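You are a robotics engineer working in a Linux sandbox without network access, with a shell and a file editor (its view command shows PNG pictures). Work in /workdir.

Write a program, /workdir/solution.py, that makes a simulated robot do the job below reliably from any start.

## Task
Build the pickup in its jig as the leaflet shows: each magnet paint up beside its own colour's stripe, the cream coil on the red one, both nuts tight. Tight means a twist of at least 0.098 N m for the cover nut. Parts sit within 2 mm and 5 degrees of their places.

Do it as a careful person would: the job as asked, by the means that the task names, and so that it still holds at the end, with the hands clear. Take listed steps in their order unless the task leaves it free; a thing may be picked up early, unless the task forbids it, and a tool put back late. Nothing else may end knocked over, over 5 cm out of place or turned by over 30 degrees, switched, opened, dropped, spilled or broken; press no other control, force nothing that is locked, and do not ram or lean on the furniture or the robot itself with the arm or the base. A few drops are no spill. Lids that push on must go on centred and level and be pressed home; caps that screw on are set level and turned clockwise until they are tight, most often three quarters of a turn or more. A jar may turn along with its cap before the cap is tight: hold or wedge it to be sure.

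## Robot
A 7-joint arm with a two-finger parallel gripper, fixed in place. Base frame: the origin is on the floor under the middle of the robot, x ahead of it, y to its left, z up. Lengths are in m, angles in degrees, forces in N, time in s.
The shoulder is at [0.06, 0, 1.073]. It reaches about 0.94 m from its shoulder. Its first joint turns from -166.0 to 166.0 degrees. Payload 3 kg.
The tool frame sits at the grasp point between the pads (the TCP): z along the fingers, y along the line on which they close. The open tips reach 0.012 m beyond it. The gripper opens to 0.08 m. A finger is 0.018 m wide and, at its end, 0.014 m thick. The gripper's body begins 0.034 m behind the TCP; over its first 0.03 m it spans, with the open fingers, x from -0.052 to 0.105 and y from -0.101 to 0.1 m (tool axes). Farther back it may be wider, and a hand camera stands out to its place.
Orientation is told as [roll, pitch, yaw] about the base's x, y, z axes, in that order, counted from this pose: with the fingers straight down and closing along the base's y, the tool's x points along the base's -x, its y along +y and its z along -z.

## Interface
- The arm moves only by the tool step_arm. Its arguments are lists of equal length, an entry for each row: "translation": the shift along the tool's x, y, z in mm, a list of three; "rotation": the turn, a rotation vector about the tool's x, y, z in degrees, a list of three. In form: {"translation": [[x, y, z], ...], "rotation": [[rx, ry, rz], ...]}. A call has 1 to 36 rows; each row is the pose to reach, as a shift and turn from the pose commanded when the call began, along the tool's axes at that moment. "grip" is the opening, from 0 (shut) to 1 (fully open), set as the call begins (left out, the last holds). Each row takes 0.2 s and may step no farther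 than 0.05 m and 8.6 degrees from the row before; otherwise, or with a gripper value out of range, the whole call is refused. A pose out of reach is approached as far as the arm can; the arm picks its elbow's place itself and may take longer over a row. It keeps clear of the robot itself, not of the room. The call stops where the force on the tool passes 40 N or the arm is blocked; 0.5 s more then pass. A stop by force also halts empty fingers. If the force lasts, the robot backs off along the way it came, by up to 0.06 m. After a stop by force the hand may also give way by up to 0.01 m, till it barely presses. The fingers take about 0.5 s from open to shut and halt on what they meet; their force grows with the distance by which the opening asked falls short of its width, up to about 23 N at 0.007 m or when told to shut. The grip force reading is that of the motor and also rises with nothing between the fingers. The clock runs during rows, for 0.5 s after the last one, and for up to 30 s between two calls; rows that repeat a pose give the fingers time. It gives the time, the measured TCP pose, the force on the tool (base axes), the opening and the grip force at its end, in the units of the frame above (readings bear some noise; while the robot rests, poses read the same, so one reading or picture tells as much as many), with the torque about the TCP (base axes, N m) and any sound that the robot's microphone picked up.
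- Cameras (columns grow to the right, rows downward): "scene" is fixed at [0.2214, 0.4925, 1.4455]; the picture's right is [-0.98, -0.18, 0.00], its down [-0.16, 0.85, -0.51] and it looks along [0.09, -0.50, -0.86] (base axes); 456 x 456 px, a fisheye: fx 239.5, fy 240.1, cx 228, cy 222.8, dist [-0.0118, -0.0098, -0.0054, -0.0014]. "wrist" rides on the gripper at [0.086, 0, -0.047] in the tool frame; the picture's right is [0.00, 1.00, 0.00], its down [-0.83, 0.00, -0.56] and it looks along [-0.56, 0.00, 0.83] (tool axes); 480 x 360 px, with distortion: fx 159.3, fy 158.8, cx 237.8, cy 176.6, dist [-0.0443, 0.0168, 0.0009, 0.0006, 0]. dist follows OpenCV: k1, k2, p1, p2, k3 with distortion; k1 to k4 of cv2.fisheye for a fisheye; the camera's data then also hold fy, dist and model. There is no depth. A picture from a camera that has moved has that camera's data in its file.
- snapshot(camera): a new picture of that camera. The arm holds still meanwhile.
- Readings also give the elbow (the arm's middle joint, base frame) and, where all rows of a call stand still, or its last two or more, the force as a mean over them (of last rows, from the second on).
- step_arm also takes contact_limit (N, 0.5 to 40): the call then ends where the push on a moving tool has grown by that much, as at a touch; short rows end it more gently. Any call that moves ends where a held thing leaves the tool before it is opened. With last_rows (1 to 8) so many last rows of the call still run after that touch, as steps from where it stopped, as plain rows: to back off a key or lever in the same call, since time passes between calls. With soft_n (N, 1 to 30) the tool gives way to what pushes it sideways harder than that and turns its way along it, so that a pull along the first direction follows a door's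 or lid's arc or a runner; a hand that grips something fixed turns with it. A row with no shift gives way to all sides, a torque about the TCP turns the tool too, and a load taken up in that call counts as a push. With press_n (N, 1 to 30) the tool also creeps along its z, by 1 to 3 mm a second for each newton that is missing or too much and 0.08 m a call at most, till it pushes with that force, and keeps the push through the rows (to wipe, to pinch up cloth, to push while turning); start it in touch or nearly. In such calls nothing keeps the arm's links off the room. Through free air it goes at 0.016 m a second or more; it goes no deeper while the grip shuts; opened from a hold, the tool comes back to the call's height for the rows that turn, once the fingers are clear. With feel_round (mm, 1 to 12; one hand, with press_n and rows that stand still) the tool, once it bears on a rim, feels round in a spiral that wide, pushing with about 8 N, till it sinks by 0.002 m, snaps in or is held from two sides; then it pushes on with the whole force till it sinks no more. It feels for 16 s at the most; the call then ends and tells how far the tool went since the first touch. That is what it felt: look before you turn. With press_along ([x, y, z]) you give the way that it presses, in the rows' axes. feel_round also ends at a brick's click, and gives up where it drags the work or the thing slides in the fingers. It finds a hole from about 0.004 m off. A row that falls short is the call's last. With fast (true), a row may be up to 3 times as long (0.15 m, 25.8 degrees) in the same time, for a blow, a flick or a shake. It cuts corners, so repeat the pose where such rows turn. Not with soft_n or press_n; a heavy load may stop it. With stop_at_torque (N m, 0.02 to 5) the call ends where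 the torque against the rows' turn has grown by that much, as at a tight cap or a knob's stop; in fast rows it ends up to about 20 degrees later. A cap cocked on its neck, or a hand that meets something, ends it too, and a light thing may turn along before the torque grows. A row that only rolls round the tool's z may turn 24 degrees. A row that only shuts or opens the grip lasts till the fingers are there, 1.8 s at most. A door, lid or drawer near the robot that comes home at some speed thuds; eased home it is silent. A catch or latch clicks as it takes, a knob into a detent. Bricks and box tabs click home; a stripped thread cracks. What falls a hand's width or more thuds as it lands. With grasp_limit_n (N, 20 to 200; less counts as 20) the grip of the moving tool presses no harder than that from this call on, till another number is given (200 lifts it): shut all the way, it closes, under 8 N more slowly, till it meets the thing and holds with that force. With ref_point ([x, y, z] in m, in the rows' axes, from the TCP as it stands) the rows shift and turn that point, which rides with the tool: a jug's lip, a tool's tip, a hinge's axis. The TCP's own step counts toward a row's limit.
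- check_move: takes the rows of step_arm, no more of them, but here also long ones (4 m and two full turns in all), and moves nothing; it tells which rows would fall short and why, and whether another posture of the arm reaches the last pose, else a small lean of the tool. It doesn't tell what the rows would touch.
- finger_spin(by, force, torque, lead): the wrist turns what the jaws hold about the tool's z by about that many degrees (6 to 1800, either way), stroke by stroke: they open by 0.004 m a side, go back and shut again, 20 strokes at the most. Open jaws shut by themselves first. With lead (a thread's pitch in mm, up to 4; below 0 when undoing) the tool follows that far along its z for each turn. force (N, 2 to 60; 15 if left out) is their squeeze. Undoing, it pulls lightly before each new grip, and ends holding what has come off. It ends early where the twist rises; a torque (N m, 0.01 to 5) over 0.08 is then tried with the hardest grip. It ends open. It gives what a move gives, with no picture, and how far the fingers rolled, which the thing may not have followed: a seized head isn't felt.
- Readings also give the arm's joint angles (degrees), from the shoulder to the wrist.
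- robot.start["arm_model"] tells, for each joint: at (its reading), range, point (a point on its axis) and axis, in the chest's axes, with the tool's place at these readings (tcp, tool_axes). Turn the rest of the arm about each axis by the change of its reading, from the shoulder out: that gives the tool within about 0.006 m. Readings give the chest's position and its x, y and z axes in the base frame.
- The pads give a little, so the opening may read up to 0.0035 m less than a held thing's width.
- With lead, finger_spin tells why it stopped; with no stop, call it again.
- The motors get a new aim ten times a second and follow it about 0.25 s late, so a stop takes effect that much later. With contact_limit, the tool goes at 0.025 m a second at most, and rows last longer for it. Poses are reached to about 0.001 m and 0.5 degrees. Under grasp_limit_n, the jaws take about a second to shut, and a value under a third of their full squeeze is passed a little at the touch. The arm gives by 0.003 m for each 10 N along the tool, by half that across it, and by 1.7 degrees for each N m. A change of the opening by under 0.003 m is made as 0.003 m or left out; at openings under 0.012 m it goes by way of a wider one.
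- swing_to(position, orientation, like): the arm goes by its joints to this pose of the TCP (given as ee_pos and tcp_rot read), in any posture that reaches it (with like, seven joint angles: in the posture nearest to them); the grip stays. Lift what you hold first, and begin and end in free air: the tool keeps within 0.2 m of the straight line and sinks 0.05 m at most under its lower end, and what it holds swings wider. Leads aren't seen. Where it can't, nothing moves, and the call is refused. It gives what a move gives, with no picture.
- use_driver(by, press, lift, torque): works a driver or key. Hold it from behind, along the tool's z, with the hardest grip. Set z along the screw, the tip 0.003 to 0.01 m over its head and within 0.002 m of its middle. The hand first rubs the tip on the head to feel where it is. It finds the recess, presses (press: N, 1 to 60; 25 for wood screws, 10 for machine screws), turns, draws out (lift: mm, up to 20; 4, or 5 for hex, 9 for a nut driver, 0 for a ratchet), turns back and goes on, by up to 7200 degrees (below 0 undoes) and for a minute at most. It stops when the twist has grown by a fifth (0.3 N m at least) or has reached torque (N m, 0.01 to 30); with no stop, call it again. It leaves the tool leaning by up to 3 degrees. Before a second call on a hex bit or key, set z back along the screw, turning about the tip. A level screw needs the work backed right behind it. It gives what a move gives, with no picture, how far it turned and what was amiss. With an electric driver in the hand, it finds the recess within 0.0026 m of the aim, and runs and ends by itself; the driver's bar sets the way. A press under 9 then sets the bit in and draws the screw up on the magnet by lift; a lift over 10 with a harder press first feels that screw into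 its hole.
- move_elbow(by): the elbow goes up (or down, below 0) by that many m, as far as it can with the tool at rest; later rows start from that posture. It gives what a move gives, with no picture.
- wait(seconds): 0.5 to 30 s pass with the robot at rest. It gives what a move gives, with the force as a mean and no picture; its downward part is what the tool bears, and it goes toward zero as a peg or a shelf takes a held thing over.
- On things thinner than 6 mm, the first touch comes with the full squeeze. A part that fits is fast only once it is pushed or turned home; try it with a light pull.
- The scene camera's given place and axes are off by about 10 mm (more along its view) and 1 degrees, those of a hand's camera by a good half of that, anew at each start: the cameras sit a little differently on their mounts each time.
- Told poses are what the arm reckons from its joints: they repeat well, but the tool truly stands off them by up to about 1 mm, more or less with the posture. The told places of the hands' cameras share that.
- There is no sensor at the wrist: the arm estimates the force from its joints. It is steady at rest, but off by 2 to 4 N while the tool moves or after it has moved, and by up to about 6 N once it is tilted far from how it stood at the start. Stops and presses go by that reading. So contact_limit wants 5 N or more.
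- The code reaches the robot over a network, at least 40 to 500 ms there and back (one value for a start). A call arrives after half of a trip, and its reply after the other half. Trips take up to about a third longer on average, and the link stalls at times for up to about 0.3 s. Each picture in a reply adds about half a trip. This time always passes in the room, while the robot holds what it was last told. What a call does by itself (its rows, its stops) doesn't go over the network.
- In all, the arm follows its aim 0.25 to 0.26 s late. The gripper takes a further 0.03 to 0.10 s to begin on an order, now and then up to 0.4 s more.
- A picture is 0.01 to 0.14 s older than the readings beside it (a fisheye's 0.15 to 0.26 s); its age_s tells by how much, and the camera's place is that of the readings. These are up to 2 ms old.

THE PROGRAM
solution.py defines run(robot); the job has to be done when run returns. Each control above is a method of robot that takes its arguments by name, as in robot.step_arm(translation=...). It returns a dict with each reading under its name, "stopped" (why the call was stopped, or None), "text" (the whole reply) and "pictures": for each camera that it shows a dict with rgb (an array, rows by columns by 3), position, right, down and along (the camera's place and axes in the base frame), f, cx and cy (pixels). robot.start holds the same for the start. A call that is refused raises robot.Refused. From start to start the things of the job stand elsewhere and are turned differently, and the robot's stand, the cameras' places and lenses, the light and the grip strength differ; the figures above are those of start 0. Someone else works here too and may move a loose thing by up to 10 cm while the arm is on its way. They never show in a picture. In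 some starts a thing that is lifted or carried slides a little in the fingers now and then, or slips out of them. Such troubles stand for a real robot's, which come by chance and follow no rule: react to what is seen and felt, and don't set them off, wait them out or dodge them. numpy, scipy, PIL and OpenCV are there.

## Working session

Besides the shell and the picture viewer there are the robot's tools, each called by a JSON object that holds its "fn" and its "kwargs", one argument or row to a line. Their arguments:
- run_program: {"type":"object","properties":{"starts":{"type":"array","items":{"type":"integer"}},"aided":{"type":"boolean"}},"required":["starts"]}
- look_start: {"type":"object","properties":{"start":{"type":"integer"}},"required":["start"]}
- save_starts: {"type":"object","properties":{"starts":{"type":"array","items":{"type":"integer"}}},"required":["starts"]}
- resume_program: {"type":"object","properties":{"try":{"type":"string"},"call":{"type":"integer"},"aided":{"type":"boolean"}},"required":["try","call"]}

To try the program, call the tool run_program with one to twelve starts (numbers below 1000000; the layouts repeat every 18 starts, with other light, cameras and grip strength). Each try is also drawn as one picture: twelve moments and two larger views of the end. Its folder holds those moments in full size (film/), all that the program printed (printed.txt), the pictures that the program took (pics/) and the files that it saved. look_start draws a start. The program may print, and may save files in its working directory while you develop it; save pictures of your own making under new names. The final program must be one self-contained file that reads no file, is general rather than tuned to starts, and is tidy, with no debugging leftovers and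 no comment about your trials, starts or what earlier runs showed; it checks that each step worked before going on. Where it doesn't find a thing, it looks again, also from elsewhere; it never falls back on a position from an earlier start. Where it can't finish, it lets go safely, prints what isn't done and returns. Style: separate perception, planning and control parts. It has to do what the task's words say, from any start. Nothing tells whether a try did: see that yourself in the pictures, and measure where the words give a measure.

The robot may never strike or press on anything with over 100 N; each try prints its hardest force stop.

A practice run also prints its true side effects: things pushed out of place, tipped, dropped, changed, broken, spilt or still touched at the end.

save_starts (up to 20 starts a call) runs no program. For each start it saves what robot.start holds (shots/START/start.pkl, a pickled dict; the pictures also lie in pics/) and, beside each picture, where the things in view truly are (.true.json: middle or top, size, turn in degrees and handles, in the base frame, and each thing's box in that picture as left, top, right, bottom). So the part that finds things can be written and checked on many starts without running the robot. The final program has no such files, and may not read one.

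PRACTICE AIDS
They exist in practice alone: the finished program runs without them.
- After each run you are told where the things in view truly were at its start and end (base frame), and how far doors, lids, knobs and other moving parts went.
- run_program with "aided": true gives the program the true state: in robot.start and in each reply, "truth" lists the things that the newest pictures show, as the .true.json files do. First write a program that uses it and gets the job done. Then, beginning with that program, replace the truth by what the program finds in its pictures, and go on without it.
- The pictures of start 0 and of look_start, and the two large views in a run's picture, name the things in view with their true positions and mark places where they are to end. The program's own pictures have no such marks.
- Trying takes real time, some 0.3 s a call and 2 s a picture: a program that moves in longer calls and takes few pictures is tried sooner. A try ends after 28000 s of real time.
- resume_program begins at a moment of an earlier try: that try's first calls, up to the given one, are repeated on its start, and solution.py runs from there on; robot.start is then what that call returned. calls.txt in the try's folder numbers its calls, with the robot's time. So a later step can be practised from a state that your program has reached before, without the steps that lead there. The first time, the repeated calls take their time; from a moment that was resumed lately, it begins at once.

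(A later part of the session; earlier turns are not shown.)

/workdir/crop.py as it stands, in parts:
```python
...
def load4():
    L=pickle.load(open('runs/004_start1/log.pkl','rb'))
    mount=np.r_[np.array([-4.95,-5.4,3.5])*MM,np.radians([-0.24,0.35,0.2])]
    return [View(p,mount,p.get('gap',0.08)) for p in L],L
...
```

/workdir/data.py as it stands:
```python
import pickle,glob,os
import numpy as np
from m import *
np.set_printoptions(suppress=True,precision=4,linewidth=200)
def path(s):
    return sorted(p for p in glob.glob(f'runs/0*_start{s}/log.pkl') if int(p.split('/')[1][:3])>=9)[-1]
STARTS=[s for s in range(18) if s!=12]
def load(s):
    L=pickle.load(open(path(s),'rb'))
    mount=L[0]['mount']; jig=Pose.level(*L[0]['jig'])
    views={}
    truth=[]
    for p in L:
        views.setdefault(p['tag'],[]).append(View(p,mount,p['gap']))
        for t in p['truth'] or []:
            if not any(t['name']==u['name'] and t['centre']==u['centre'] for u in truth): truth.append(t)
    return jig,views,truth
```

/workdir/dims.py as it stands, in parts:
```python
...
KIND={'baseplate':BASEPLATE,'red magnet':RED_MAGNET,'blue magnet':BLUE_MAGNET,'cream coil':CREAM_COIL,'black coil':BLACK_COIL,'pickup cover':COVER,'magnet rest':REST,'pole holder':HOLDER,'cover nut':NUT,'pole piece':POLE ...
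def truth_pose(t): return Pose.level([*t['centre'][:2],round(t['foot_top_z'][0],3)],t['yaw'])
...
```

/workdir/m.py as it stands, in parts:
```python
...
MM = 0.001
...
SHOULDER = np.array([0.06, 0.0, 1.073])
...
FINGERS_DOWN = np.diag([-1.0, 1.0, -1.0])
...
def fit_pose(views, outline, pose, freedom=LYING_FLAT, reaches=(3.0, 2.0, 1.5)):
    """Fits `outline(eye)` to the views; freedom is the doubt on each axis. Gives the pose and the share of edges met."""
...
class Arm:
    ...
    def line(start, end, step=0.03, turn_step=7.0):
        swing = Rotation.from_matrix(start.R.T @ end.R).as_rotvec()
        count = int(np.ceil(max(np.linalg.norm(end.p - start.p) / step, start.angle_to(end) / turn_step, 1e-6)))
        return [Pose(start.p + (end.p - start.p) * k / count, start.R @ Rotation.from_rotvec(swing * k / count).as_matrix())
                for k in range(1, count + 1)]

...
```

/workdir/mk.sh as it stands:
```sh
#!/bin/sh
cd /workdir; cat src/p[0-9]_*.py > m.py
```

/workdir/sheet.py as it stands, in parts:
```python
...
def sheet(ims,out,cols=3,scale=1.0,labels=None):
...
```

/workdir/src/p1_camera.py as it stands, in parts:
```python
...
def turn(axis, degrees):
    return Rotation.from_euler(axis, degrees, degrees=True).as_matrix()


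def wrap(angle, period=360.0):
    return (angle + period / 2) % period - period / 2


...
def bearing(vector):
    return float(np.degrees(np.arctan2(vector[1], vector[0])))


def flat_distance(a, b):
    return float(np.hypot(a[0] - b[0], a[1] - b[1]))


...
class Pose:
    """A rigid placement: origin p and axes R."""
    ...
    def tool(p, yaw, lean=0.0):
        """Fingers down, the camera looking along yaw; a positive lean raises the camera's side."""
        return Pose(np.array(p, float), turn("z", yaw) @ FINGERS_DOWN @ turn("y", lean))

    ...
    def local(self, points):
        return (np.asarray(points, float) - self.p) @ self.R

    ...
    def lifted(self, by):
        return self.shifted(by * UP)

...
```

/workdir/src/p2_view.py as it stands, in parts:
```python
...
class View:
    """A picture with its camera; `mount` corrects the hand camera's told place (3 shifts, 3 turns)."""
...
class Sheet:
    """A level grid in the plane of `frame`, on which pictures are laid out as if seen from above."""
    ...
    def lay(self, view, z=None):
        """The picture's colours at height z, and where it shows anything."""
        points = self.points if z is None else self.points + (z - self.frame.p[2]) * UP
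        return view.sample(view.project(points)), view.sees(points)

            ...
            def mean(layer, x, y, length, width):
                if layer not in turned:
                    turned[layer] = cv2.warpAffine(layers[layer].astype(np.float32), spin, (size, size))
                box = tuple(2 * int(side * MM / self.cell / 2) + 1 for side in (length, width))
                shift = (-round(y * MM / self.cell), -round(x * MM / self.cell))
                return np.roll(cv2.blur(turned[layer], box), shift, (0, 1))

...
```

View /workdir/start0/pics/000_wrist.png

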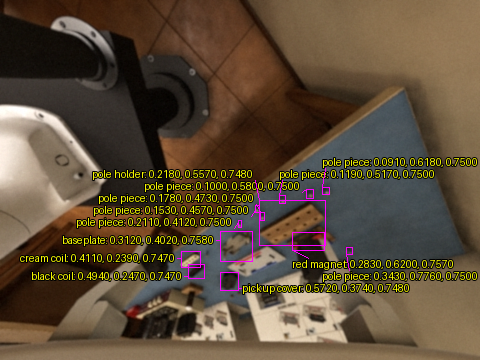

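```bash
cd /workdir && cat crop.py sheet.py t8.py; cat t12.py | head -60; python -c "
from data import *
jig,views,truth=load(0)
for t in truth: print(t)
print({k:len(v) for k,v in views.items()})
"
```

```text
from data import *
from sheet import sheet
def crop(v,p,half=40,k=5):
    c=np.round(v.project(np.array(p))).astype(int)
    im=cv2.copyMakeBorder(v.rgb.astype(np.uint8),200,200,200,200,0)
    c=np.clip(c,-100,[580,460])
    x=im[c[1]+200-half:c[1]+200+half,c[0]+200-half:c[0]+200+half]
    return cv2.resize(x,None,fx=k,fy=k,interpolation=cv2.INTER_CUBIC)[::-1,::-1]
def load4():
    L=pickle.load(open('runs/004_start1/log.pkl','rb'))
    mount=np.r_[np.array([-4.95,-5.4,3.5])*MM,np.radians([-0.24,0.35,0.2])]
    return [View(p,mount,p.get('gap',0.08)) for p in L],L
if __name__=='__main__':
    V,L=load4()
    ims=[]
    for i,p in ((52,[0.467,0.399,0.745]),(53,[0.467,0.399,0.745]),(54,[0.38,0.563,0.747]),(55,[0.38,0.563,0.747]),(56,[0.292,0.581,0.75]),(57,[0.292,0.581,0.75]),(3,[0.325,0.508,0.762]),(5,[0.325,0.508,0.762])):
        ims.append(crop(V[i],p))
    for i,p in ((28,[0.36,0.245,0.75]),(31,[0.36,0.245,0.75]),(34,[0.523,0.336,0.75]),(37,[0.523,0.336,0.75]),(40,[0.458,0.498,0.75]),(43,[0.458,0.498,0.75]),(46,[0.22,0.652,0.75]),(49,[0.22,0.652,0.75])):
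        ims.append(crop(V[i],p,100,2))
    sheet(ims,'v/a.png',4)
import sys,pickle,cv2,numpy as np
def sheet(ims,out,cols=3,scale=1.0,labels=None):
    ims=[cv2.resize(i,None,fx=scale,fy=scale,interpolation=cv2.INTER_CUBIC) for i in ims]
    h=max(i.shape[0] for i in ims); w=max(i.shape[1] for i in ims); rows=-(-len(ims)//cols)
    W=np.zeros((rows*h,cols*w,3),np.uint8)
    for k,i in enumerate(ims):
        if i.ndim==2: i=np.dstack([i]*3)
        i=np.ascontiguousarray(i)
        if labels: cv2.putText(i,str(labels[k]),(4,16),0,0.5,(255,255,0),1,cv2.LINE_AA)
        W[k//cols*h:k//cols*h+i.shape[0],k%cols*w:k%cols*w+i.shape[1]]=i
    cv2.imwrite(out,W[...,::-1])
if __name__=='__main__':
    L=pickle.load(open(sys.argv[1],'rb')); idx=eval(sys.argv[2])
    sheet([L[i]['rgb'][::-1,::-1] for i in idx],sys.argv[3],int(sys.argv[4]),float(sys.argv[5]),[f"{i} {L[i]['tag']}" for i in idx])
from data import *
import sys
out=[]
for s in map(int,sys.argv[1:]):
    jig,V,T=load(s)
    sh=Sheet((jig@Pose.level([-0.05,0,0])).at_height(0.754),0.47,0.30,1*MM)
    acc=0;W=0
    for v in V['survey']:
        c,seen=sh.lay(v)
        d=sh.points-v.camera.p
        w=seen*(0.2/np.linalg.norm(d,axis=-1))**10
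        acc=acc+c*w[...,None];W=W+w
    im=np.clip(acc/(W[...,None]+1e-12),0,255).astype(np.uint8)[::-1,:,::-1].copy()
    c=sh.index(SHOULDER); cv2.circle(im,(int(c[0]),int(im.shape[0]-1-c[1])),795,(0,255,255),1)
    cv2.putText(im,str(s),(10,30),0,1,(255,255,255),2)
    out.append(im)
    print(s,sum(t['name']=='pole piece' for t in T),sum(t['name']=='cover nut' for t in T))
cv2.imwrite('v/a.png',np.vstack([np.hstack(out[i:i+2]) for i in range(0,len(out),2)]))
from data import *
def tref(v):
    mid=v.camera.p+v.camera.R[:,2]*0.1
    sh=Sheet(Pose.level([mid[0],mid[1],0.74]),0.25,0.25,5*MM)
    c,seen=sh.lay(v); near=tint_of(c)[seen]
    cool=near[:,2]-near[:,1]
    return np.median(near[cool>np.quantile(cool,0.7)],0)
for s in STARTS:
    jig,V,T=load(s)
    X=[];Y=[];J=[]
    for v in V['survey']+V['cal']:
        ref=tref(v)
        c0,s0=Sheet(jig,0.06,0.02,2*MM).lay(v)
        if s0.mean()>0.8 and flat_distance(v.camera.p,jig.p)<0.2: J.append(np.median(tint_of(c0)[s0],0)-ref)
        for t in T:
            if t['name']!='pole piece': continue
            p=np.array(t['centre'])+(0.01 if t['tilt']<10 else 0.004)*UP
            if not v.sees(p) or np.linalg.norm(p-v.camera.p)>0.25: continue
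            c=v.sample(v.project(p)[None,None])[0,0]
            if c.max()<235: (X if t['tilt']<10 else Y).append(tint_of(c)-ref)
    X=np.array(X);J=np.array(J)
    print(s,len(X),*[np.quantile(X[:,i],[.05,.25,.5,.75,.95]).round(2) for i in range(3)],'jig',J.mean(0).round(2),J.std(0).round(2), np.median(Y,0).round(2) if Y else '')
{'name': 'baseplate', 'centre': [0.312, 0.402, 0.758], 'size': [0.136, 0.053, 0.036], 'yaw': 144.0, 'tilt': 0, 'foot_top_z': [0.74, 0.776]}
{'name': 'red magnet', 'centre': [0.283, 0.62, 0.757], 'size': [0.096, 0.022, 0.006], 'yaw': -43.0, 'tilt': 0, 'foot_top_z': [0.754, 0.76]}
{'name': 'cream coil', 'centre': [0.411, 0.239, 0.747], 'size': [0.096, 0.023, 0.014], 'yaw': 138.0, 'tilt': 0, 'foot_top_z': [0.74, 0.754]}
{'name': 'blue magnet', 'centre': [0.32, 0.66, 0.757], 'size': [0.096, 0.022, 0.006], 'yaw': -43.0, 'tilt': 0, 'foot_top_z': [0.754, 0.76]}
{'name': 'black coil', 'centre': [0.494, 0.247, 0.747], 'size': [0.096, 0.023, 0.014], 'yaw': 145.0, 'tilt': 0, 'foot_top_z': [0.74, 0.754]}
{'name': 'pole piece', 'centre': [0.211, 0.412, 0.75], 'size': [0.01, 0.01, 0.02], 'yaw': -146.0, 'tilt': 0, 'foot_top_z': [0.74, 0.76]}
{'name': 'pole piece', 'centre': [0.178, 0.473, 0.75], 'size': [0.01, 0.01, 0.02], 'yaw': 177.0, 'tilt': 0, 'foot_top_z': [0.74, 0.76]}
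{'name': 'pole piece', 'centre': [0.153, 0.457, 0.75], 'size': [0.01, 0.01, 0.02], 'yaw': -82.0, 'tilt': 0, 'foot_top_z': [0.74, 0.76]}
{'name': 'pole piece', 'centre': [0.1, 0.58, 0.75], 'size': [0.01, 0.01, 0.02], 'yaw': 120.0, 'tilt': 0, 'foot_top_z': [0.74, 0.76]}
{'name': 'pole piece', 'centre': [0.119, 0.517, 0.75], 'size': [0.01, 0.01, 0.02], 'yaw': 156.0, 'tilt': 0, 'foot_top_z': [0.74, 0.76]}
{'name': 'pole piece', 'centre': [0.343, 0.776, 0.75], 'size': [0.01, 0.01, 0.02], 'yaw': 97.0, 'tilt': 0, 'foot_top_z': [0.74, 0.76]}
{'name': 'pole piece', 'centre': [0.465, 0.435, 0.762], 'size': [0.01, 0.01, 0.02], 'yaw': -87.0, 'tilt': 0, 'foot_top_z': [0.752, 0.772]}
{'name': 'pole piece', 'centre': [0.091, 0.618, 0.75], 'size': [0.01, 0.01, 0.02], 'yaw': 150.0, 'tilt': 0, 'foot_top_z': [0.74, 0.76]}
{'name': 'pole piece', 'centre': [0.369, 0.305, 0.75], 'size': [0.01, 0.01, 0.02], 'yaw': 88.0, 'tilt': 0, 'foot_top_z': [0.74, 0.76]}
{'name': 'pickup cover', 'centre': [0.572, 0.374, 0.748], 'size': [0.142, 0.058, 0.016], 'yaw': -9.0, 'tilt': 0, 'foot_top_z': [0.74, 0.756]}
{'name': 'cover nut', 'centre': [0.703, 0.417, 0.745], 'size': [0.015, 0.015, 0.011], 'yaw': -130.0, 'tilt': 0, 'foot_top_z': [0.74, 0.751]}
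{'name': 'pole piece', 'centre': [0.426, 0.632, 0.75], 'size': [0.01, 0.01, 0.02], 'yaw': -116.0, 'tilt': 0, 'foot_top_z': [0.74, 0.76]}
{'name': 'cover nut', 'centre': [0.742, 0.382, 0.745], 'size': [0.015, 0.015, 0.011], 'yaw': 174.0, 'tilt': 0, 'foot_top_z': [0.74, 0.751]}
{'name': 'magnet rest', 'centre': [0.302, 0.64, 0.747], 'size': [0.12, 0.096, 0.014], 'yaw': -43.0, 'tilt': 0, 'foot_top_z': [0.74, 0.754]}
{'name': 'pickup leaflet', 'centre': [0.614, 0.664, 0.873], 'size': [0.42, 0.193, 0.265], 'yaw': -48.0, 'tilt': 0, 'foot_top_z': [0.74, 1.005]}
{'name': 'pole holder', 'centre': [0.218, 0.557, 0.748], 'size': [0.17, 0.076, 0.016], 'yaw': -45.0, 'tilt': 0, 'foot_top_z': [0.74, 0.756]}
{'name': 'burnt valve', 'centre': [0.658, 0.209, 0.786], 'size': [0.03, 0.03, 0.075], 'yaw': -45.0, 'tilt': 0, 'foot_top_z': [0.748, 0.824]}
{'name': 'valve holder', 'centre': [0.658, 0.209, 0.75], 'size': [0.07, 0.07, 0.021], 'yaw': -41.0, 'tilt': 0, 'foot_top_z': [0.74, 0.761]}
{'name': 'cage nut', 'centre': [0.734, 0.11, 0.905], 'size': [0.022, 0.022, 0.011], 'yaw': -45.0, 'tilt': 0, 'foot_top_z': [0.9, 0.911]}
{'name': 'rectifier valve', 'centre': [0.761, 0.083, 0.843], 'size': [0.03, 0.03, 0.085], 'yaw': -45.0, 'tilt': 0, 'foot_top_z': [0.801, 0.886]}
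{'name': 'amplifier chassis', 'centre': [0.828, 0.071, 0.826], 'size': [0.3, 0.204, 0.173], 'yaw': -45.0, 'tilt': 0, 'foot_top_z': [0.74, 0.913]}
{'find': 1, 'cal': 8, 'survey': 12}
```

```bash
cd /workdir && python - <<'E'
from crop import *
V,L=load4()
for i,p in enumerate(L): print(i,p.get('tag'),V[i].tool.p.round(3),round(V[i].tool.tilt),end=' | ')
E
ls runs/003_start0 runs/003_start0/pics | head -60; python crop.py
```

```text
0 jig [0.341 0.501 0.9  ] 0 | 1 jig [0.368 0.473 0.809] 0 | 2 jig [0.34  0.501 0.86 ] 0 | 3 jig [0.38  0.502 0.81 ] 0 | 4 jig [0.341 0.501 0.86 ] 0 | 5 jig [0.369 0.53  0.81 ] 0 | 6 jig [0.34  0.502 0.86 ] 0 | 7 jig [0.34  0.542 0.81 ] 0 | 8 jig [0.339 0.502 0.86 ] 0 | 9 jig [0.312 0.53  0.81 ] 0 | 10 jig [0.339 0.501 0.86 ] 0 | 11 jig [0.311 0.473 0.81 ] 0 | 12 jig [0.34  0.501 0.86 ] 0 | 13 jig [0.339 0.502 0.83 ] 20 | 14 jig [0.375 0.536 0.83 ] 20 | 15 jig [0.361 0.523 0.851] 20 | 16 jig [0.362 0.523 0.85 ] 20 | 17 fing [0.297 0.459 0.811] 0 | 18 fing [0.297 0.459 0.81 ] 0 | 19 fing [0.297 0.459 0.81 ] 0 | 20 fing [0.297 0.459 0.81 ] 0 | 21 fing [0.297 0.459 0.81 ] 0 | 22 base [0.229 0.44  0.81 ] 0 | 23 base [0.253 0.396 0.799] 0 | 24 base [0.275 0.351 0.8  ] 0 | 25 base [0.324 0.409 0.811] 0 | 26 base [0.28  0.387 0.8  ] 0 | 27 base [0.235 0.364 0.8  ] 0 | 28 cream [0.32  0.305 0.79 ] 0 | 29 cream [0.348 0.263 0.78 ] 0 | 30 cream [0.377 0.222 0.78 ] 0 | 31 cream [0.418 0.285 0.79 ] 0 | 32 cream [0.377 0.258 0.78 ] 0 | 33 cream [0.335 0.23  0.779] 0 | 34 black [0.514 0.407 0.795] 0 | 35 black [0.521 0.358 0.786] 0 | 36 black [0.526 0.308 0.785] 0 | 37 black [0.592 0.346 0.795] 0 | 38 black [0.543 0.34  0.785] 0 | 39 black [0.493 0.334 0.785] 0 | 40 cover [0.512 0.543 0.795] 0 | 41 cover [0.473 0.512 0.785] 0 | 42 cover [0.435 0.48  0.785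] 0 | 43 cover [0.414 0.554 0.795] 0 | 44 cover [0.445 0.515 0.785] 0 | 45 cover [0.477 0.476 0.785] 0 | 46 mag [0.267 0.706 0.795] 0 | 47 mag [0.234 0.668 0.785] 0 | 48 mag [0.2   0.631 0.785] 0 | 49 mag [0.272 0.607 0.795] 0 | 50 mag [0.235 0.64  0.785] 0 | 51 mag [0.198 0.673 0.785] 0 | 52 nut [0.51  0.443 0.79 ] 0 | 53 nut [0.467 0.4   0.78 ] 0 | 54 lying [0.427 0.605 0.79 ] 0 | 55 lying [0.384 0.563 0.78 ] 0 | 56 pole [0.191 0.431 0.79 ] 0 | 57 pole [0.148 0.388 0.78 ] 0 | runs/003_start0:
calls.txt
film
film.png
log.pkl
pics
printed.txt
solution.py

runs/003_start0/pics:
000_scene.json
000_scene.png
000_wrist.json
000_wrist.png
002_wrist.json
002_wrist.png
005_wrist.json
005_wrist.png
007_wrist.json
007_wrist.png
010_wrist.json
010_wrist.png
012_wrist.json
012_wrist.png
015_wrist.json
015_wrist.png
017_wrist.json
017_wrist.png
020_wrist.json
020_wrist.png
024_wrist.json
024_wrist.png
026_wrist.json
026_wrist.png
030_wrist.json
030_wrist.png
032_wrist.json
032_wrist.png
036_wrist.json
036_wrist.png
038_wrist.json
038_wrist.png
042_wrist.json
042_wrist.png
044_wrist.json
044_wrist.png
048_wrist.json
048_wrist.png
050_wrist.json
050_wrist.png
054_wrist.json
054_wrist.png
056_wrist.json
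056_wrist.png
060_wrist.json
060_wrist.png
062_wrist.json
062_wrist.png
```

View /workdir/v/a.png

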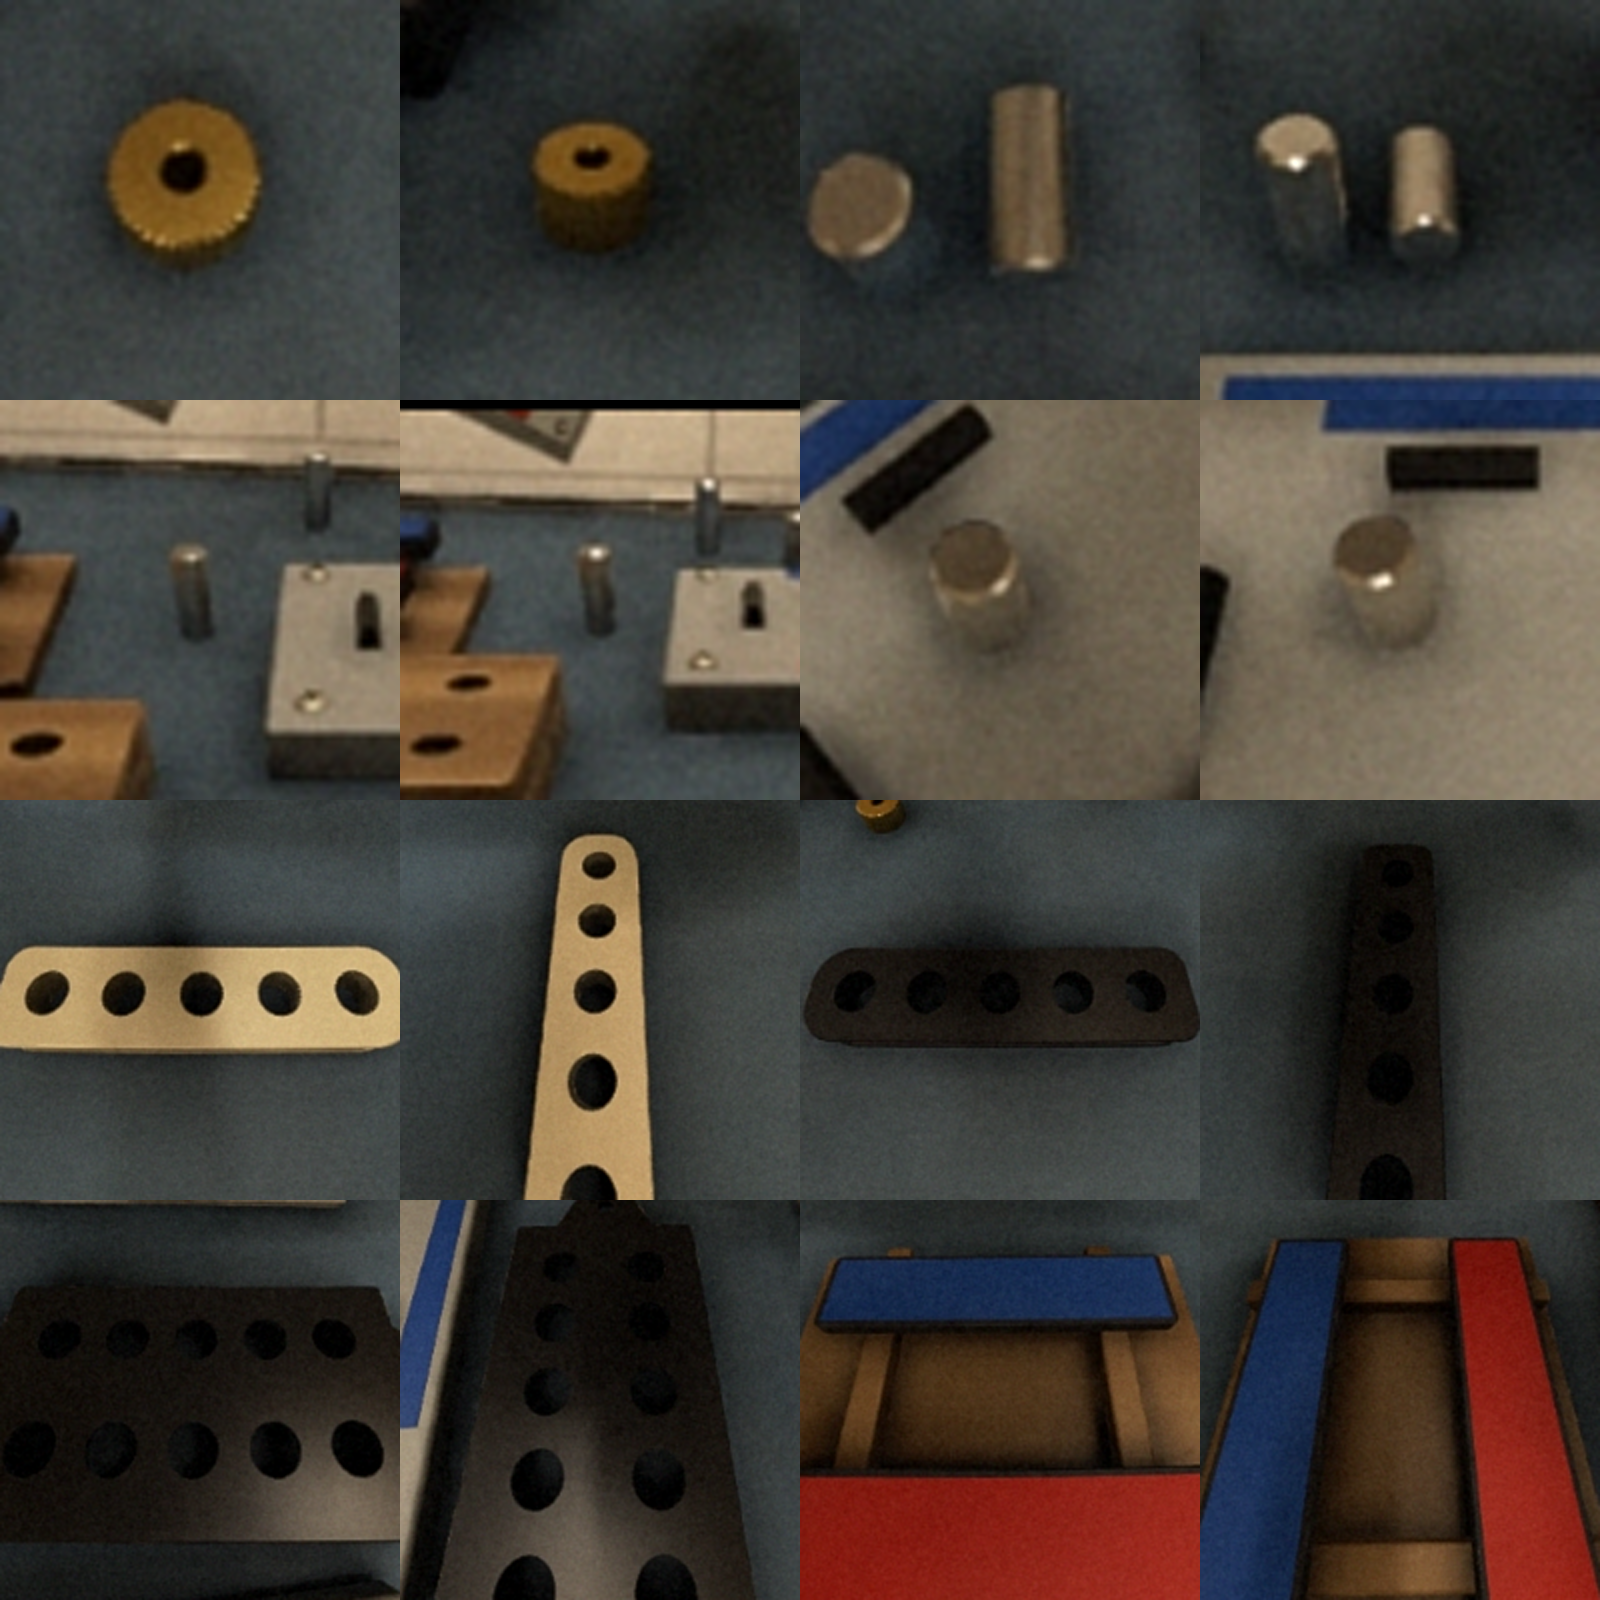

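```bash
cd /workdir && python - <<'E'
from crop import *
L=pickle.load(open('runs/003_start0/log.pkl','rb'))
for i,p in enumerate(L): print(i,p.get('tag'),np.round(p['position'],3),np.round(p['along'],2),end=' | ')
sheet([p['rgb'][::-1,::-1] for p in L],'v/a.png',5,0.6,list(range(len(L))))
E
```

```text
0  [0.238 0.343 1.047] [ 0.42  0.38 -0.83] | 1  [0.442 0.495 1.01 ] [ 0.6   0.54 -0.59] | 2  [0.451 0.664 1.029] [ 0.6   0.54 -0.58] | 3  [0.538 0.567 1.029] [ 0.6   0.54 -0.59] | 4  [0.624 0.47  1.029] [ 0.6   0.54 -0.58] | 5  [0.583 0.434 0.939] [ 0.6   0.54 -0.58] | 6  [0.497 0.531 0.939] [ 0.6   0.54 -0.59] | 7  [0.41  0.628 0.939] [ 0.6   0.54 -0.58] | 8  [0.362 0.39  0.896] [ 0.42  0.38 -0.83] | 9  [0.373 0.399 0.851] [ 0.42  0.38 -0.83] | 10  [0.239 0.321 0.896] [ 0.42  0.38 -0.83] | 11  [0.248 0.331 0.85 ] [ 0.42  0.38 -0.83] | 12  [0.226 0.559 0.896] [ 0.42  0.38 -0.83] | 13  [0.236 0.569 0.851] [ 0.42  0.38 -0.83] | 14  [0.144 0.476 0.896] [ 0.42  0.38 -0.83] | 15  [0.154 0.486 0.85 ] [ 0.42  0.38 -0.83] | 16  [0.377 0.162 0.895] [ 0.42  0.38 -0.83] | 17  [0.387 0.173 0.85 ] [ 0.42  0.38 -0.82] | 18  [0.499 0.294 0.895] [ 0.42  0.38 -0.83] | 19  [0.509 0.304 0.85 ] [ 0.42  0.38 -0.83] | 20  [0.627 0.289 0.896] [ 0.42  0.38 -0.83] | 21  [0.637 0.3   0.85 ] [ 0.42  0.38 -0.83] | 
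```

View /workdir/v/a.png

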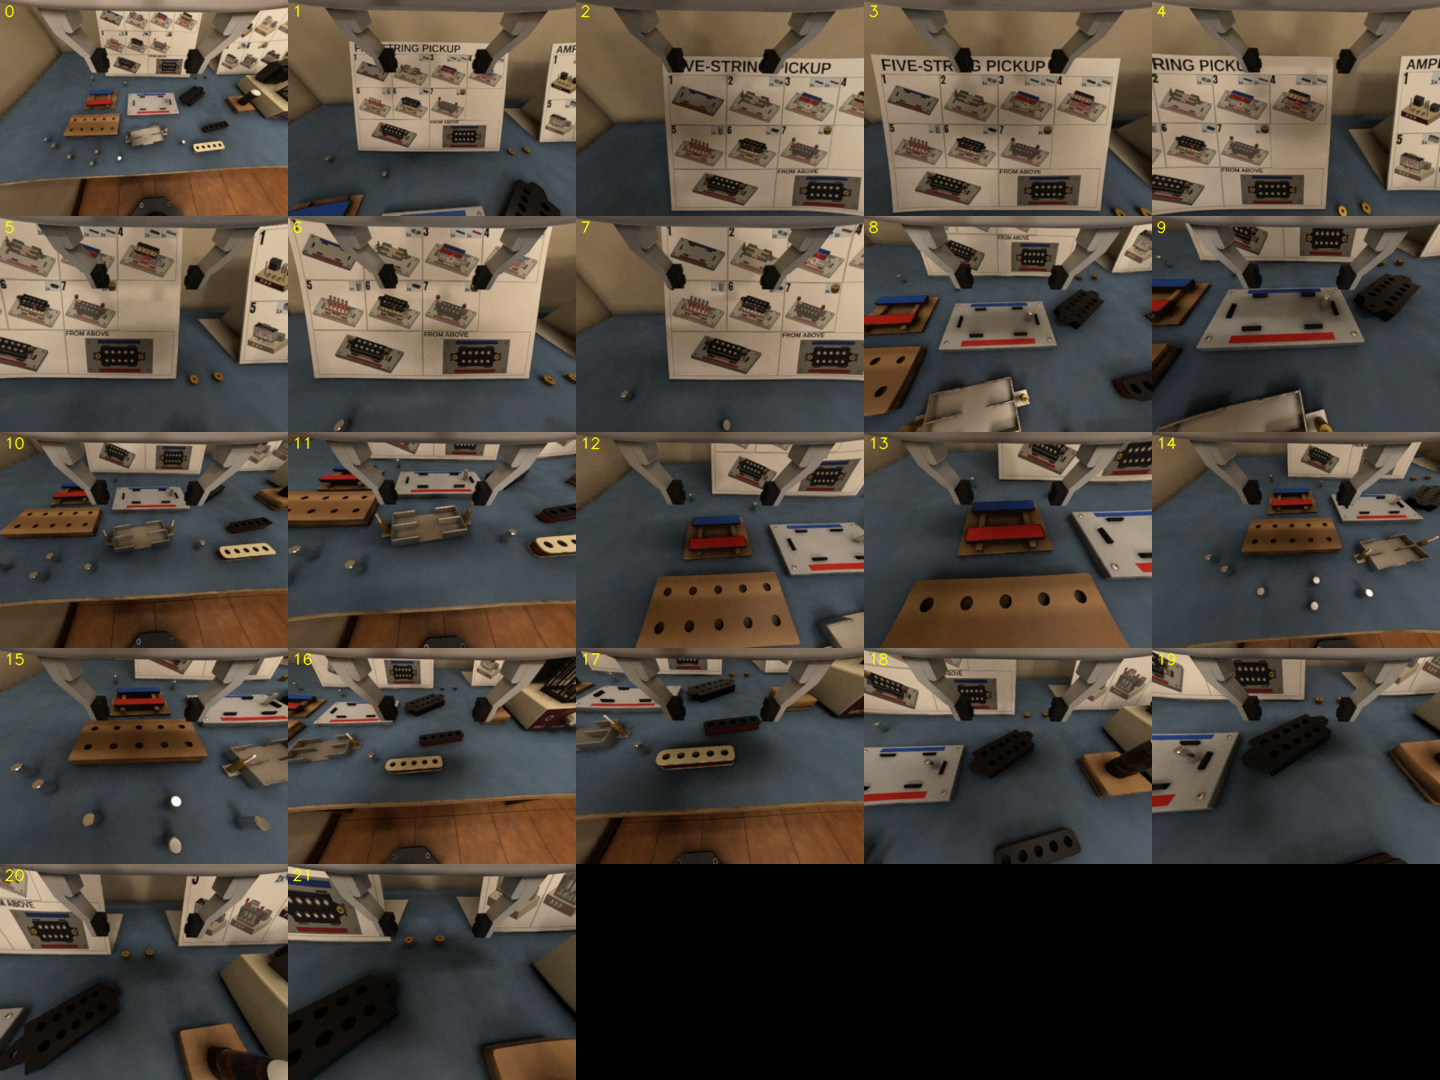

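```bash
cd /workdir && python - <<'E'
from crop import *
L=pickle.load(open('runs/003_start0/log.pkl','rb'))
g=lambda i,x,y,w,h:cv2.resize(np.ascontiguousarray(L[i]['rgb'][::-1,::-1][y:y+h,x:x+w]),None,fx=6,fy=6,interpolation=cv2.INTER_LANCZOS4)
sheet([g(5,170,20,130,100),g(4,160,110,130,100),g(6,20,95,130,100),g(7,150,95,130,100)],'v/a.png',2)
E
```

```text
(no output)
```

View /workdir/v/a.png

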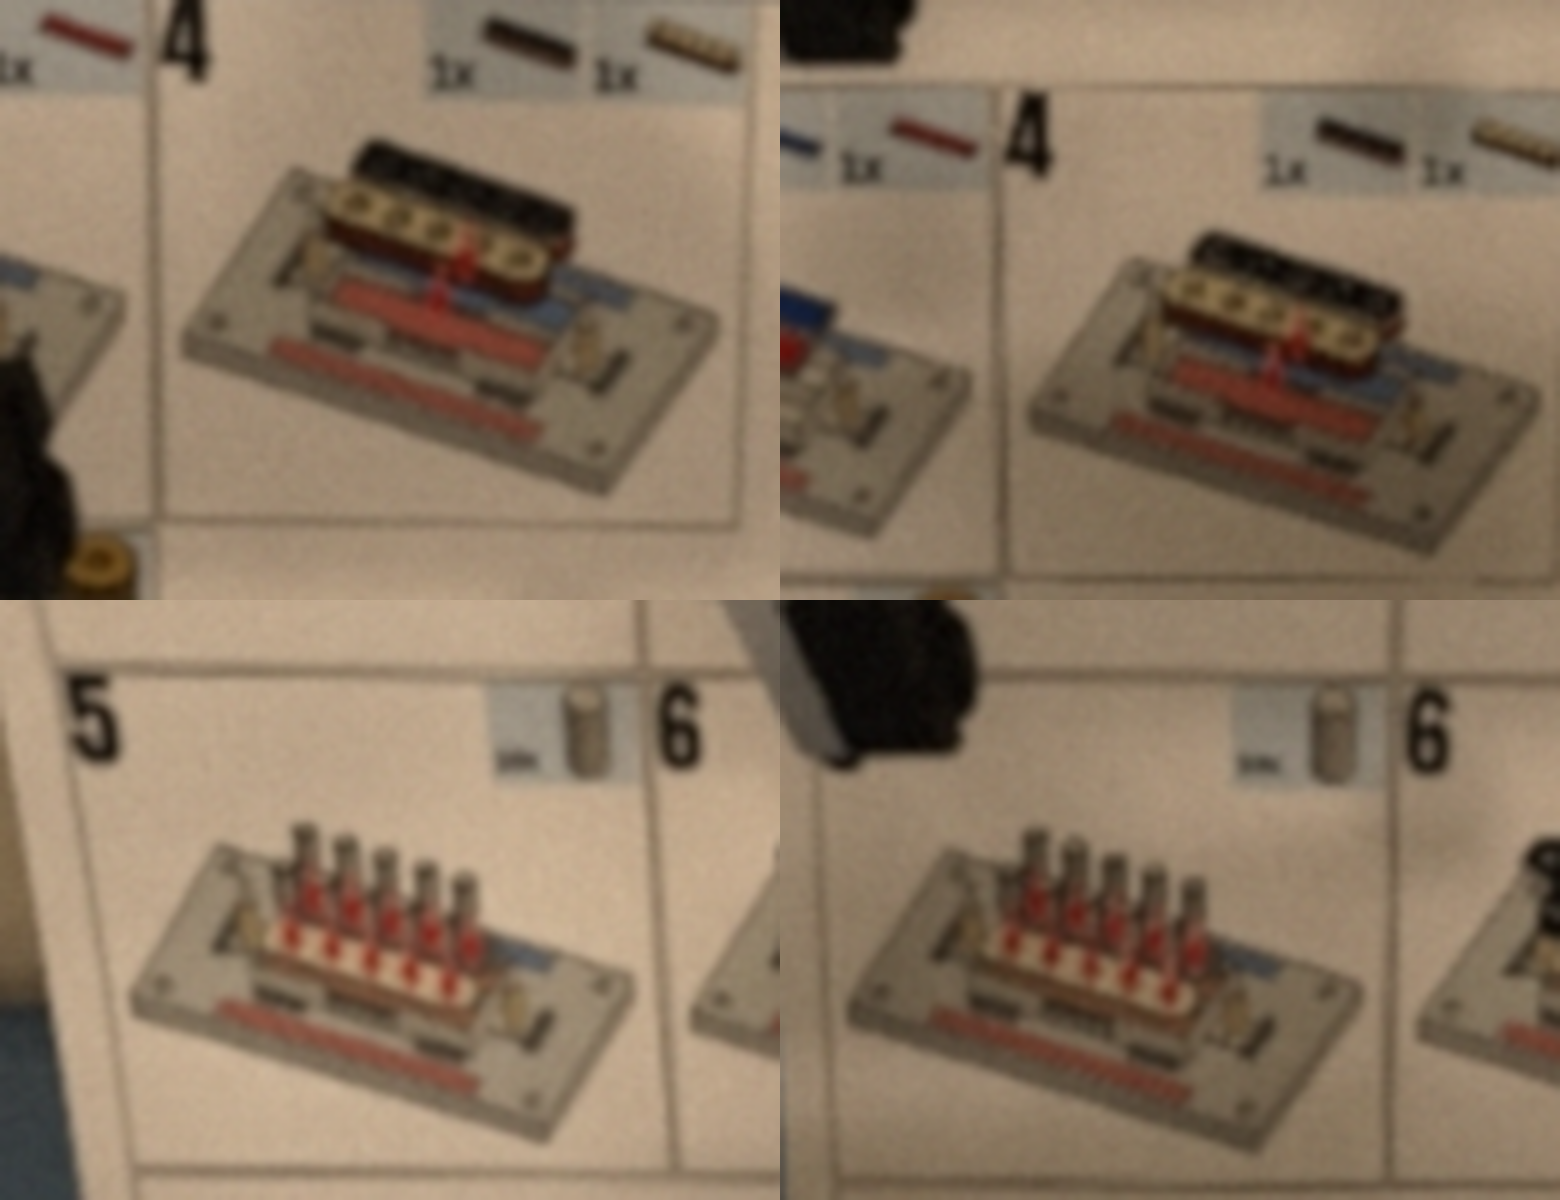

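```bash
cd /workdir && cat > t13.py <<'E'
from dims import *
V,L=load4()
T=load(1)[2]
g=lambda n:truth_pose([t for t in T if t['name']==n][0])
ims=[]
def top(p,vs,z,hx,hy,gain=1):
    sh=Sheet(p.lifted(z*MM),hx*MM,hy*MM,0.1*MM); acc=0;W=0
    for v in vs:
        c,s=sh.lay(v); w=s*(0.1/np.linalg.norm(sh.points-v.camera.p,axis=-1))**8; acc=acc+c*w[...,None];W=W+w
    im=np.clip(gain*acc/(W[...,None]+1e-9),0,255).astype(np.uint8)[::-1].copy()
    for x in range(-hx//10*10,hx+1,10): cv2.line(im,((x+hx)*10,0),((x+hx)*10,12),(255,255,0))
    for y in range(-hy//10*10,hy+1,10): cv2.line(im,(0,(hy-y)*10),(12,(hy-y)*10),(255,255,0))
    return im
for n,idx,z,hy,gain in (('cream coil',range(28,34),14.2,15,1),('black coil',range(34,40),14.2,15,3),('pickup cover',range(40,46),16.6,32,3),('baseplate',range(22,28),2,32,1.3)):
    vs=[V[i] for i in idx]; p,met=fit_pose(vs,KIND[n].outline,g(n))
    ims.append(top(p,vs,z,75,hy,gain))
cv2.imwrite('v/a.png',cv2.resize(np.vstack(ims)[...,::-1],None,fx=0.7,fy=0.7,interpolation=cv2.INTER_AREA))
E
sh mk.sh; python t13.py
```

```text
(no output)
```

View /workdir/v/a.png

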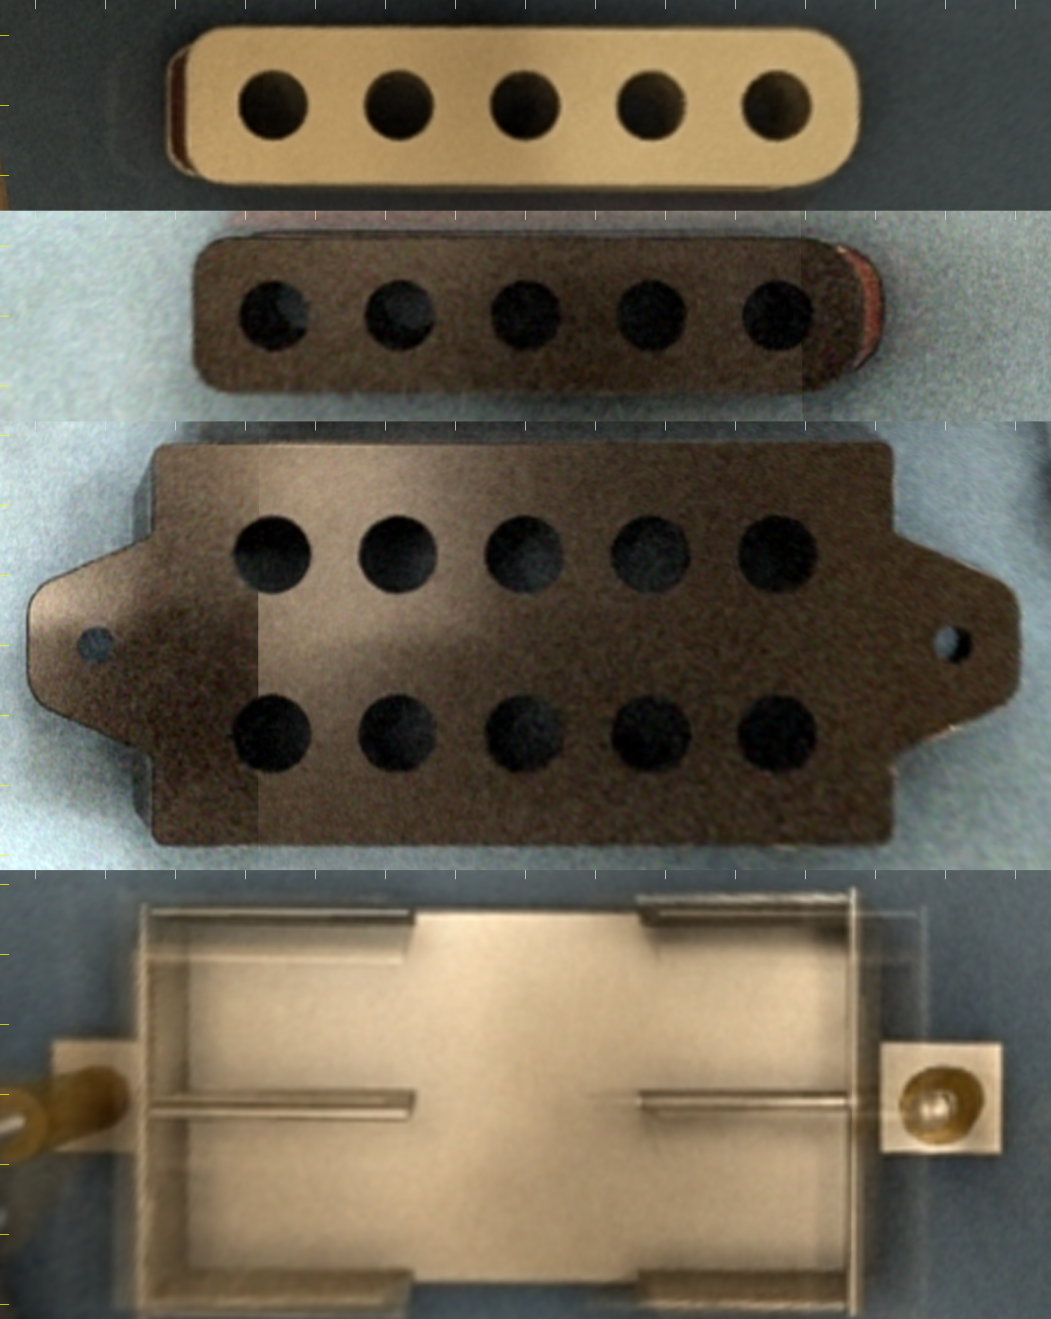

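```bash
cd /workdir && python - <<'E'
from data import *
for s in STARTS:
    jig,V,T=load(s)
    o=[]
    for n in ('red magnet','blue magnet'):
        t=[t for t in T if t['name']==n][0]; p=np.array(t['centre'])
        o.append(f"{flat_distance(p,SHOULDER):.3f} {wrap(bearing(p-SHOULDER)-t['yaw']-90,180):4.0f}")
    far=lambda n:max(flat_distance(t['centre'],SHOULDER) for t in T if t['name'] in n)
    r=[t for t in T if t['name']=='magnet rest'][0]
    print(s,'jig %.3f'%flat_distance(jig.p,SHOULDER),*o,'| pole %.3f nut %.3f big %.3f'%(far(['pole piece']),far(['cover nut']),far(['baseplate','cream coil','black coil','pickup cover'])),'rest',jig.local(r['centre'])[:2].round(3),round(wrap(r['yaw']-jig.yaw)),'sh',jig.local(SHOULDER)[:2].round(2))
E
```

```text
0 jig 0.597 0.659   23 0.709   21 | pole 0.826 nut 0.782 big 0.634 rest [-0.204  0.033] 2 sh [ 0.07 -0.59]
1 jig 0.557 0.647   29 0.695   27 | pole 0.775 nut 0.716 big 0.638 rest [-0.219  0.033] 3 sh [ 0.13 -0.54]
2 jig 0.569 0.584   -4 0.637   -3 | pole 0.716 nut 0.841 big 0.696 rest [-0.212  0.068] 7 sh [-0.18 -0.54]
3 jig 0.698 0.819   46 0.858   43 | pole 0.797 nut 0.837 big 0.694 rest [-0.256  0.04 ] -13 sh [ 0.18 -0.67]
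4 jig 0.664 0.825    6 0.879    6 | pole 0.790 nut 0.785 big 0.682 rest [-0.224  0.113] 22 sh [ 0.18 -0.64]
5 jig 0.641 0.839   38 0.882   35 | pole 0.838 nut 0.707 big 0.613 rest [-0.212  0.128] -1 sh [ 0.28 -0.57]
6 jig 0.591 0.653   16 0.705   15 | pole 0.733 nut 0.770 big 0.641 rest [-0.2    0.064] 0 sh [-0.02 -0.59]
7 jig 0.617 0.740   57 0.772   53 | pole 0.834 nut 0.788 big 0.627 rest [-0.222  0.05 ] -23 sh [ 0.18 -0.59]
8 jig 0.604 0.656  -12 0.709  -11 | pole 0.774 nut 0.709 big 0.694 rest [-0.215  0.086] 19 sh [-0.13 -0.59]
9 jig 0.665 0.788   27 0.836   25 | pole 0.827 nut 0.864 big 0.722 rest [-0.192  0.084] 0 sh [ 0.17 -0.64]
10 jig 0.595 0.779   23 0.829   22 | pole 0.796 nut 0.692 big 0.593 rest [-0.214  0.108] 16 sh [ 0.29 -0.52]
11 jig 0.641 0.713   18 0.766   17 | pole 0.850 nut 0.793 big 0.661 rest [-0.209  0.062] 1 sh [ 0.02 -0.64]
13 jig 0.546 0.585   25 0.634   23 | pole 0.737 nut 0.679 big 0.640 rest [-0.175  0.061] -14 sh [-0.07 -0.54]
14 jig 0.684 0.844   65 0.867   62 | pole 0.870 nut 0.773 big 0.652 rest [-0.225  0.066] -27 sh [ 0.28 -0.62]
15 jig 0.591 0.692   15 0.743   14 | pole 0.798 nut 0.774 big 0.654 rest [-0.172  0.11 ] -3 sh [-0.02 -0.59]
16 jig 0.665 0.771   16 0.823   15 | pole 0.799 nut 0.744 big 0.653 rest [-0.22  0.05] 14 sh [ 0.18 -0.64]
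17 jig 0.546 0.654   18 0.706   16 | pole 0.674 nut 0.721 big 0.767 rest [-0.169  0.132] -9 sh [-0.07 -0.54]
```

```bash
cd /workdir && python - <<'E'
from data import *
for s in (0,4,9):
    L=pickle.load(open(path(s),'rb'))
    D=[]
    for p in L:
        v=View(p); r=Pose(np.array(p['ee_pos']),turn('xyz',p['tcp_rot'])@FINGERS_DOWN)
        D.append(np.r_[(v.tool.p-r.p)*1000,Rotation.from_matrix(v.tool.R@r.R.T).as_rotvec(degrees=True),r.R.T@(v.tool.p-r.p)*1000,Rotation.from_matrix(r.R.T@v.tool.R).as_rotvec(degrees=True)])
    D=np.array(D); print(s,D.mean(0).round(2),'\n ',D.std(0).round(2))
    if s==0: print(D[:9].round(2)); print([(p['ee_pos'],p['tcp_rot']) for p in L[9:13]])
E
cat runs/009_start0/calls.txt | head -8 | cut -c1-400
```

```text
0 [ 1.52  0.77  0.29  0.12 -0.04  0.06 -1.46 -0.43 -0.31 -0.05 -0.12 -0.06] 
  [0.42 0.36 0.21 0.09 0.1  0.05 0.62 0.69 0.25 0.06 0.13 0.05]
[[ 2.12  0.6   0.14  0.19 -0.19 -0.03 -1.79 -1.28 -0.16  0.03 -0.26  0.03]
 [ 1.45  0.46  0.41  0.14 -0.11  0.12 -1.35 -0.7  -0.41 -0.02 -0.17 -0.12]
 [ 1.7   1.03  0.17  0.13 -0.08  0.07 -1.72 -0.48 -0.88 -0.01 -0.15 -0.07]
 [ 1.43  0.99  0.13  0.08 -0.04  0.07 -1.71 -0.31 -0.13 -0.03 -0.08 -0.07]
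 [ 1.41 -0.1   0.37  0.11 -0.09  0.02 -0.99 -1.07 -0.   -0.02 -0.14 -0.01]
 [ 1.65  0.63  0.46  0.08 -0.04  0.17 -0.73  1.61 -0.46 -0.09  0.02 -0.17]
 [ 1.6   0.74 -0.04  0.08 -0.04  0.04 -1.6   0.74  0.04 -0.08 -0.04 -0.04]
 [ 1.2   0.51  0.69  0.16 -0.03  0.04 -0.51 -1.2  -0.69  0.03 -0.16 -0.04]
 [ 1.02  0.46  0.45  0.11  0.12 -0.03  0.4  -1.05 -0.44 -0.01 -0.16  0.04]]
[([0.6844, 0.3827, 0.897], [0.2, 0.1, 45.0]), ([0.5931, 0.2907, 0.8972], [0.1, -0.2, 45.0]), ([0.4945, 0.1909, 0.8965], [0.0, -0.1, 45.0]), ([0.3599, 0.3237, 0.8966], [0.0, 0.0, 44.9])]
4 [-1.32 -0.24  0.06  0.06 -0.05  0.06  0.97  0.69 -0.07 -0.01 -0.08 -0.06] 
  [0.29 0.19 0.27 0.05 0.04 0.03 0.47 0.56 0.25 0.04 0.05 0.03]
9 [-1.13  0.34  0.1   0.05 -0.02  0.01  0.35  0.94 -0.11 -0.03 -0.06 -0.01] 
  [0.26 0.28 0.3  0.04 0.04 0.03 0.52 0.51 0.31 0.03 0.04 0.03]
1 4.5 s step_arm
2 8.5 s step_arm
3 8.9 s snapshot
4 14.0 s step_arm
5 14.4 s snapshot
6 16.6 s step_arm
7 17.1 s snapshot
8 19.3 s step_arm
```

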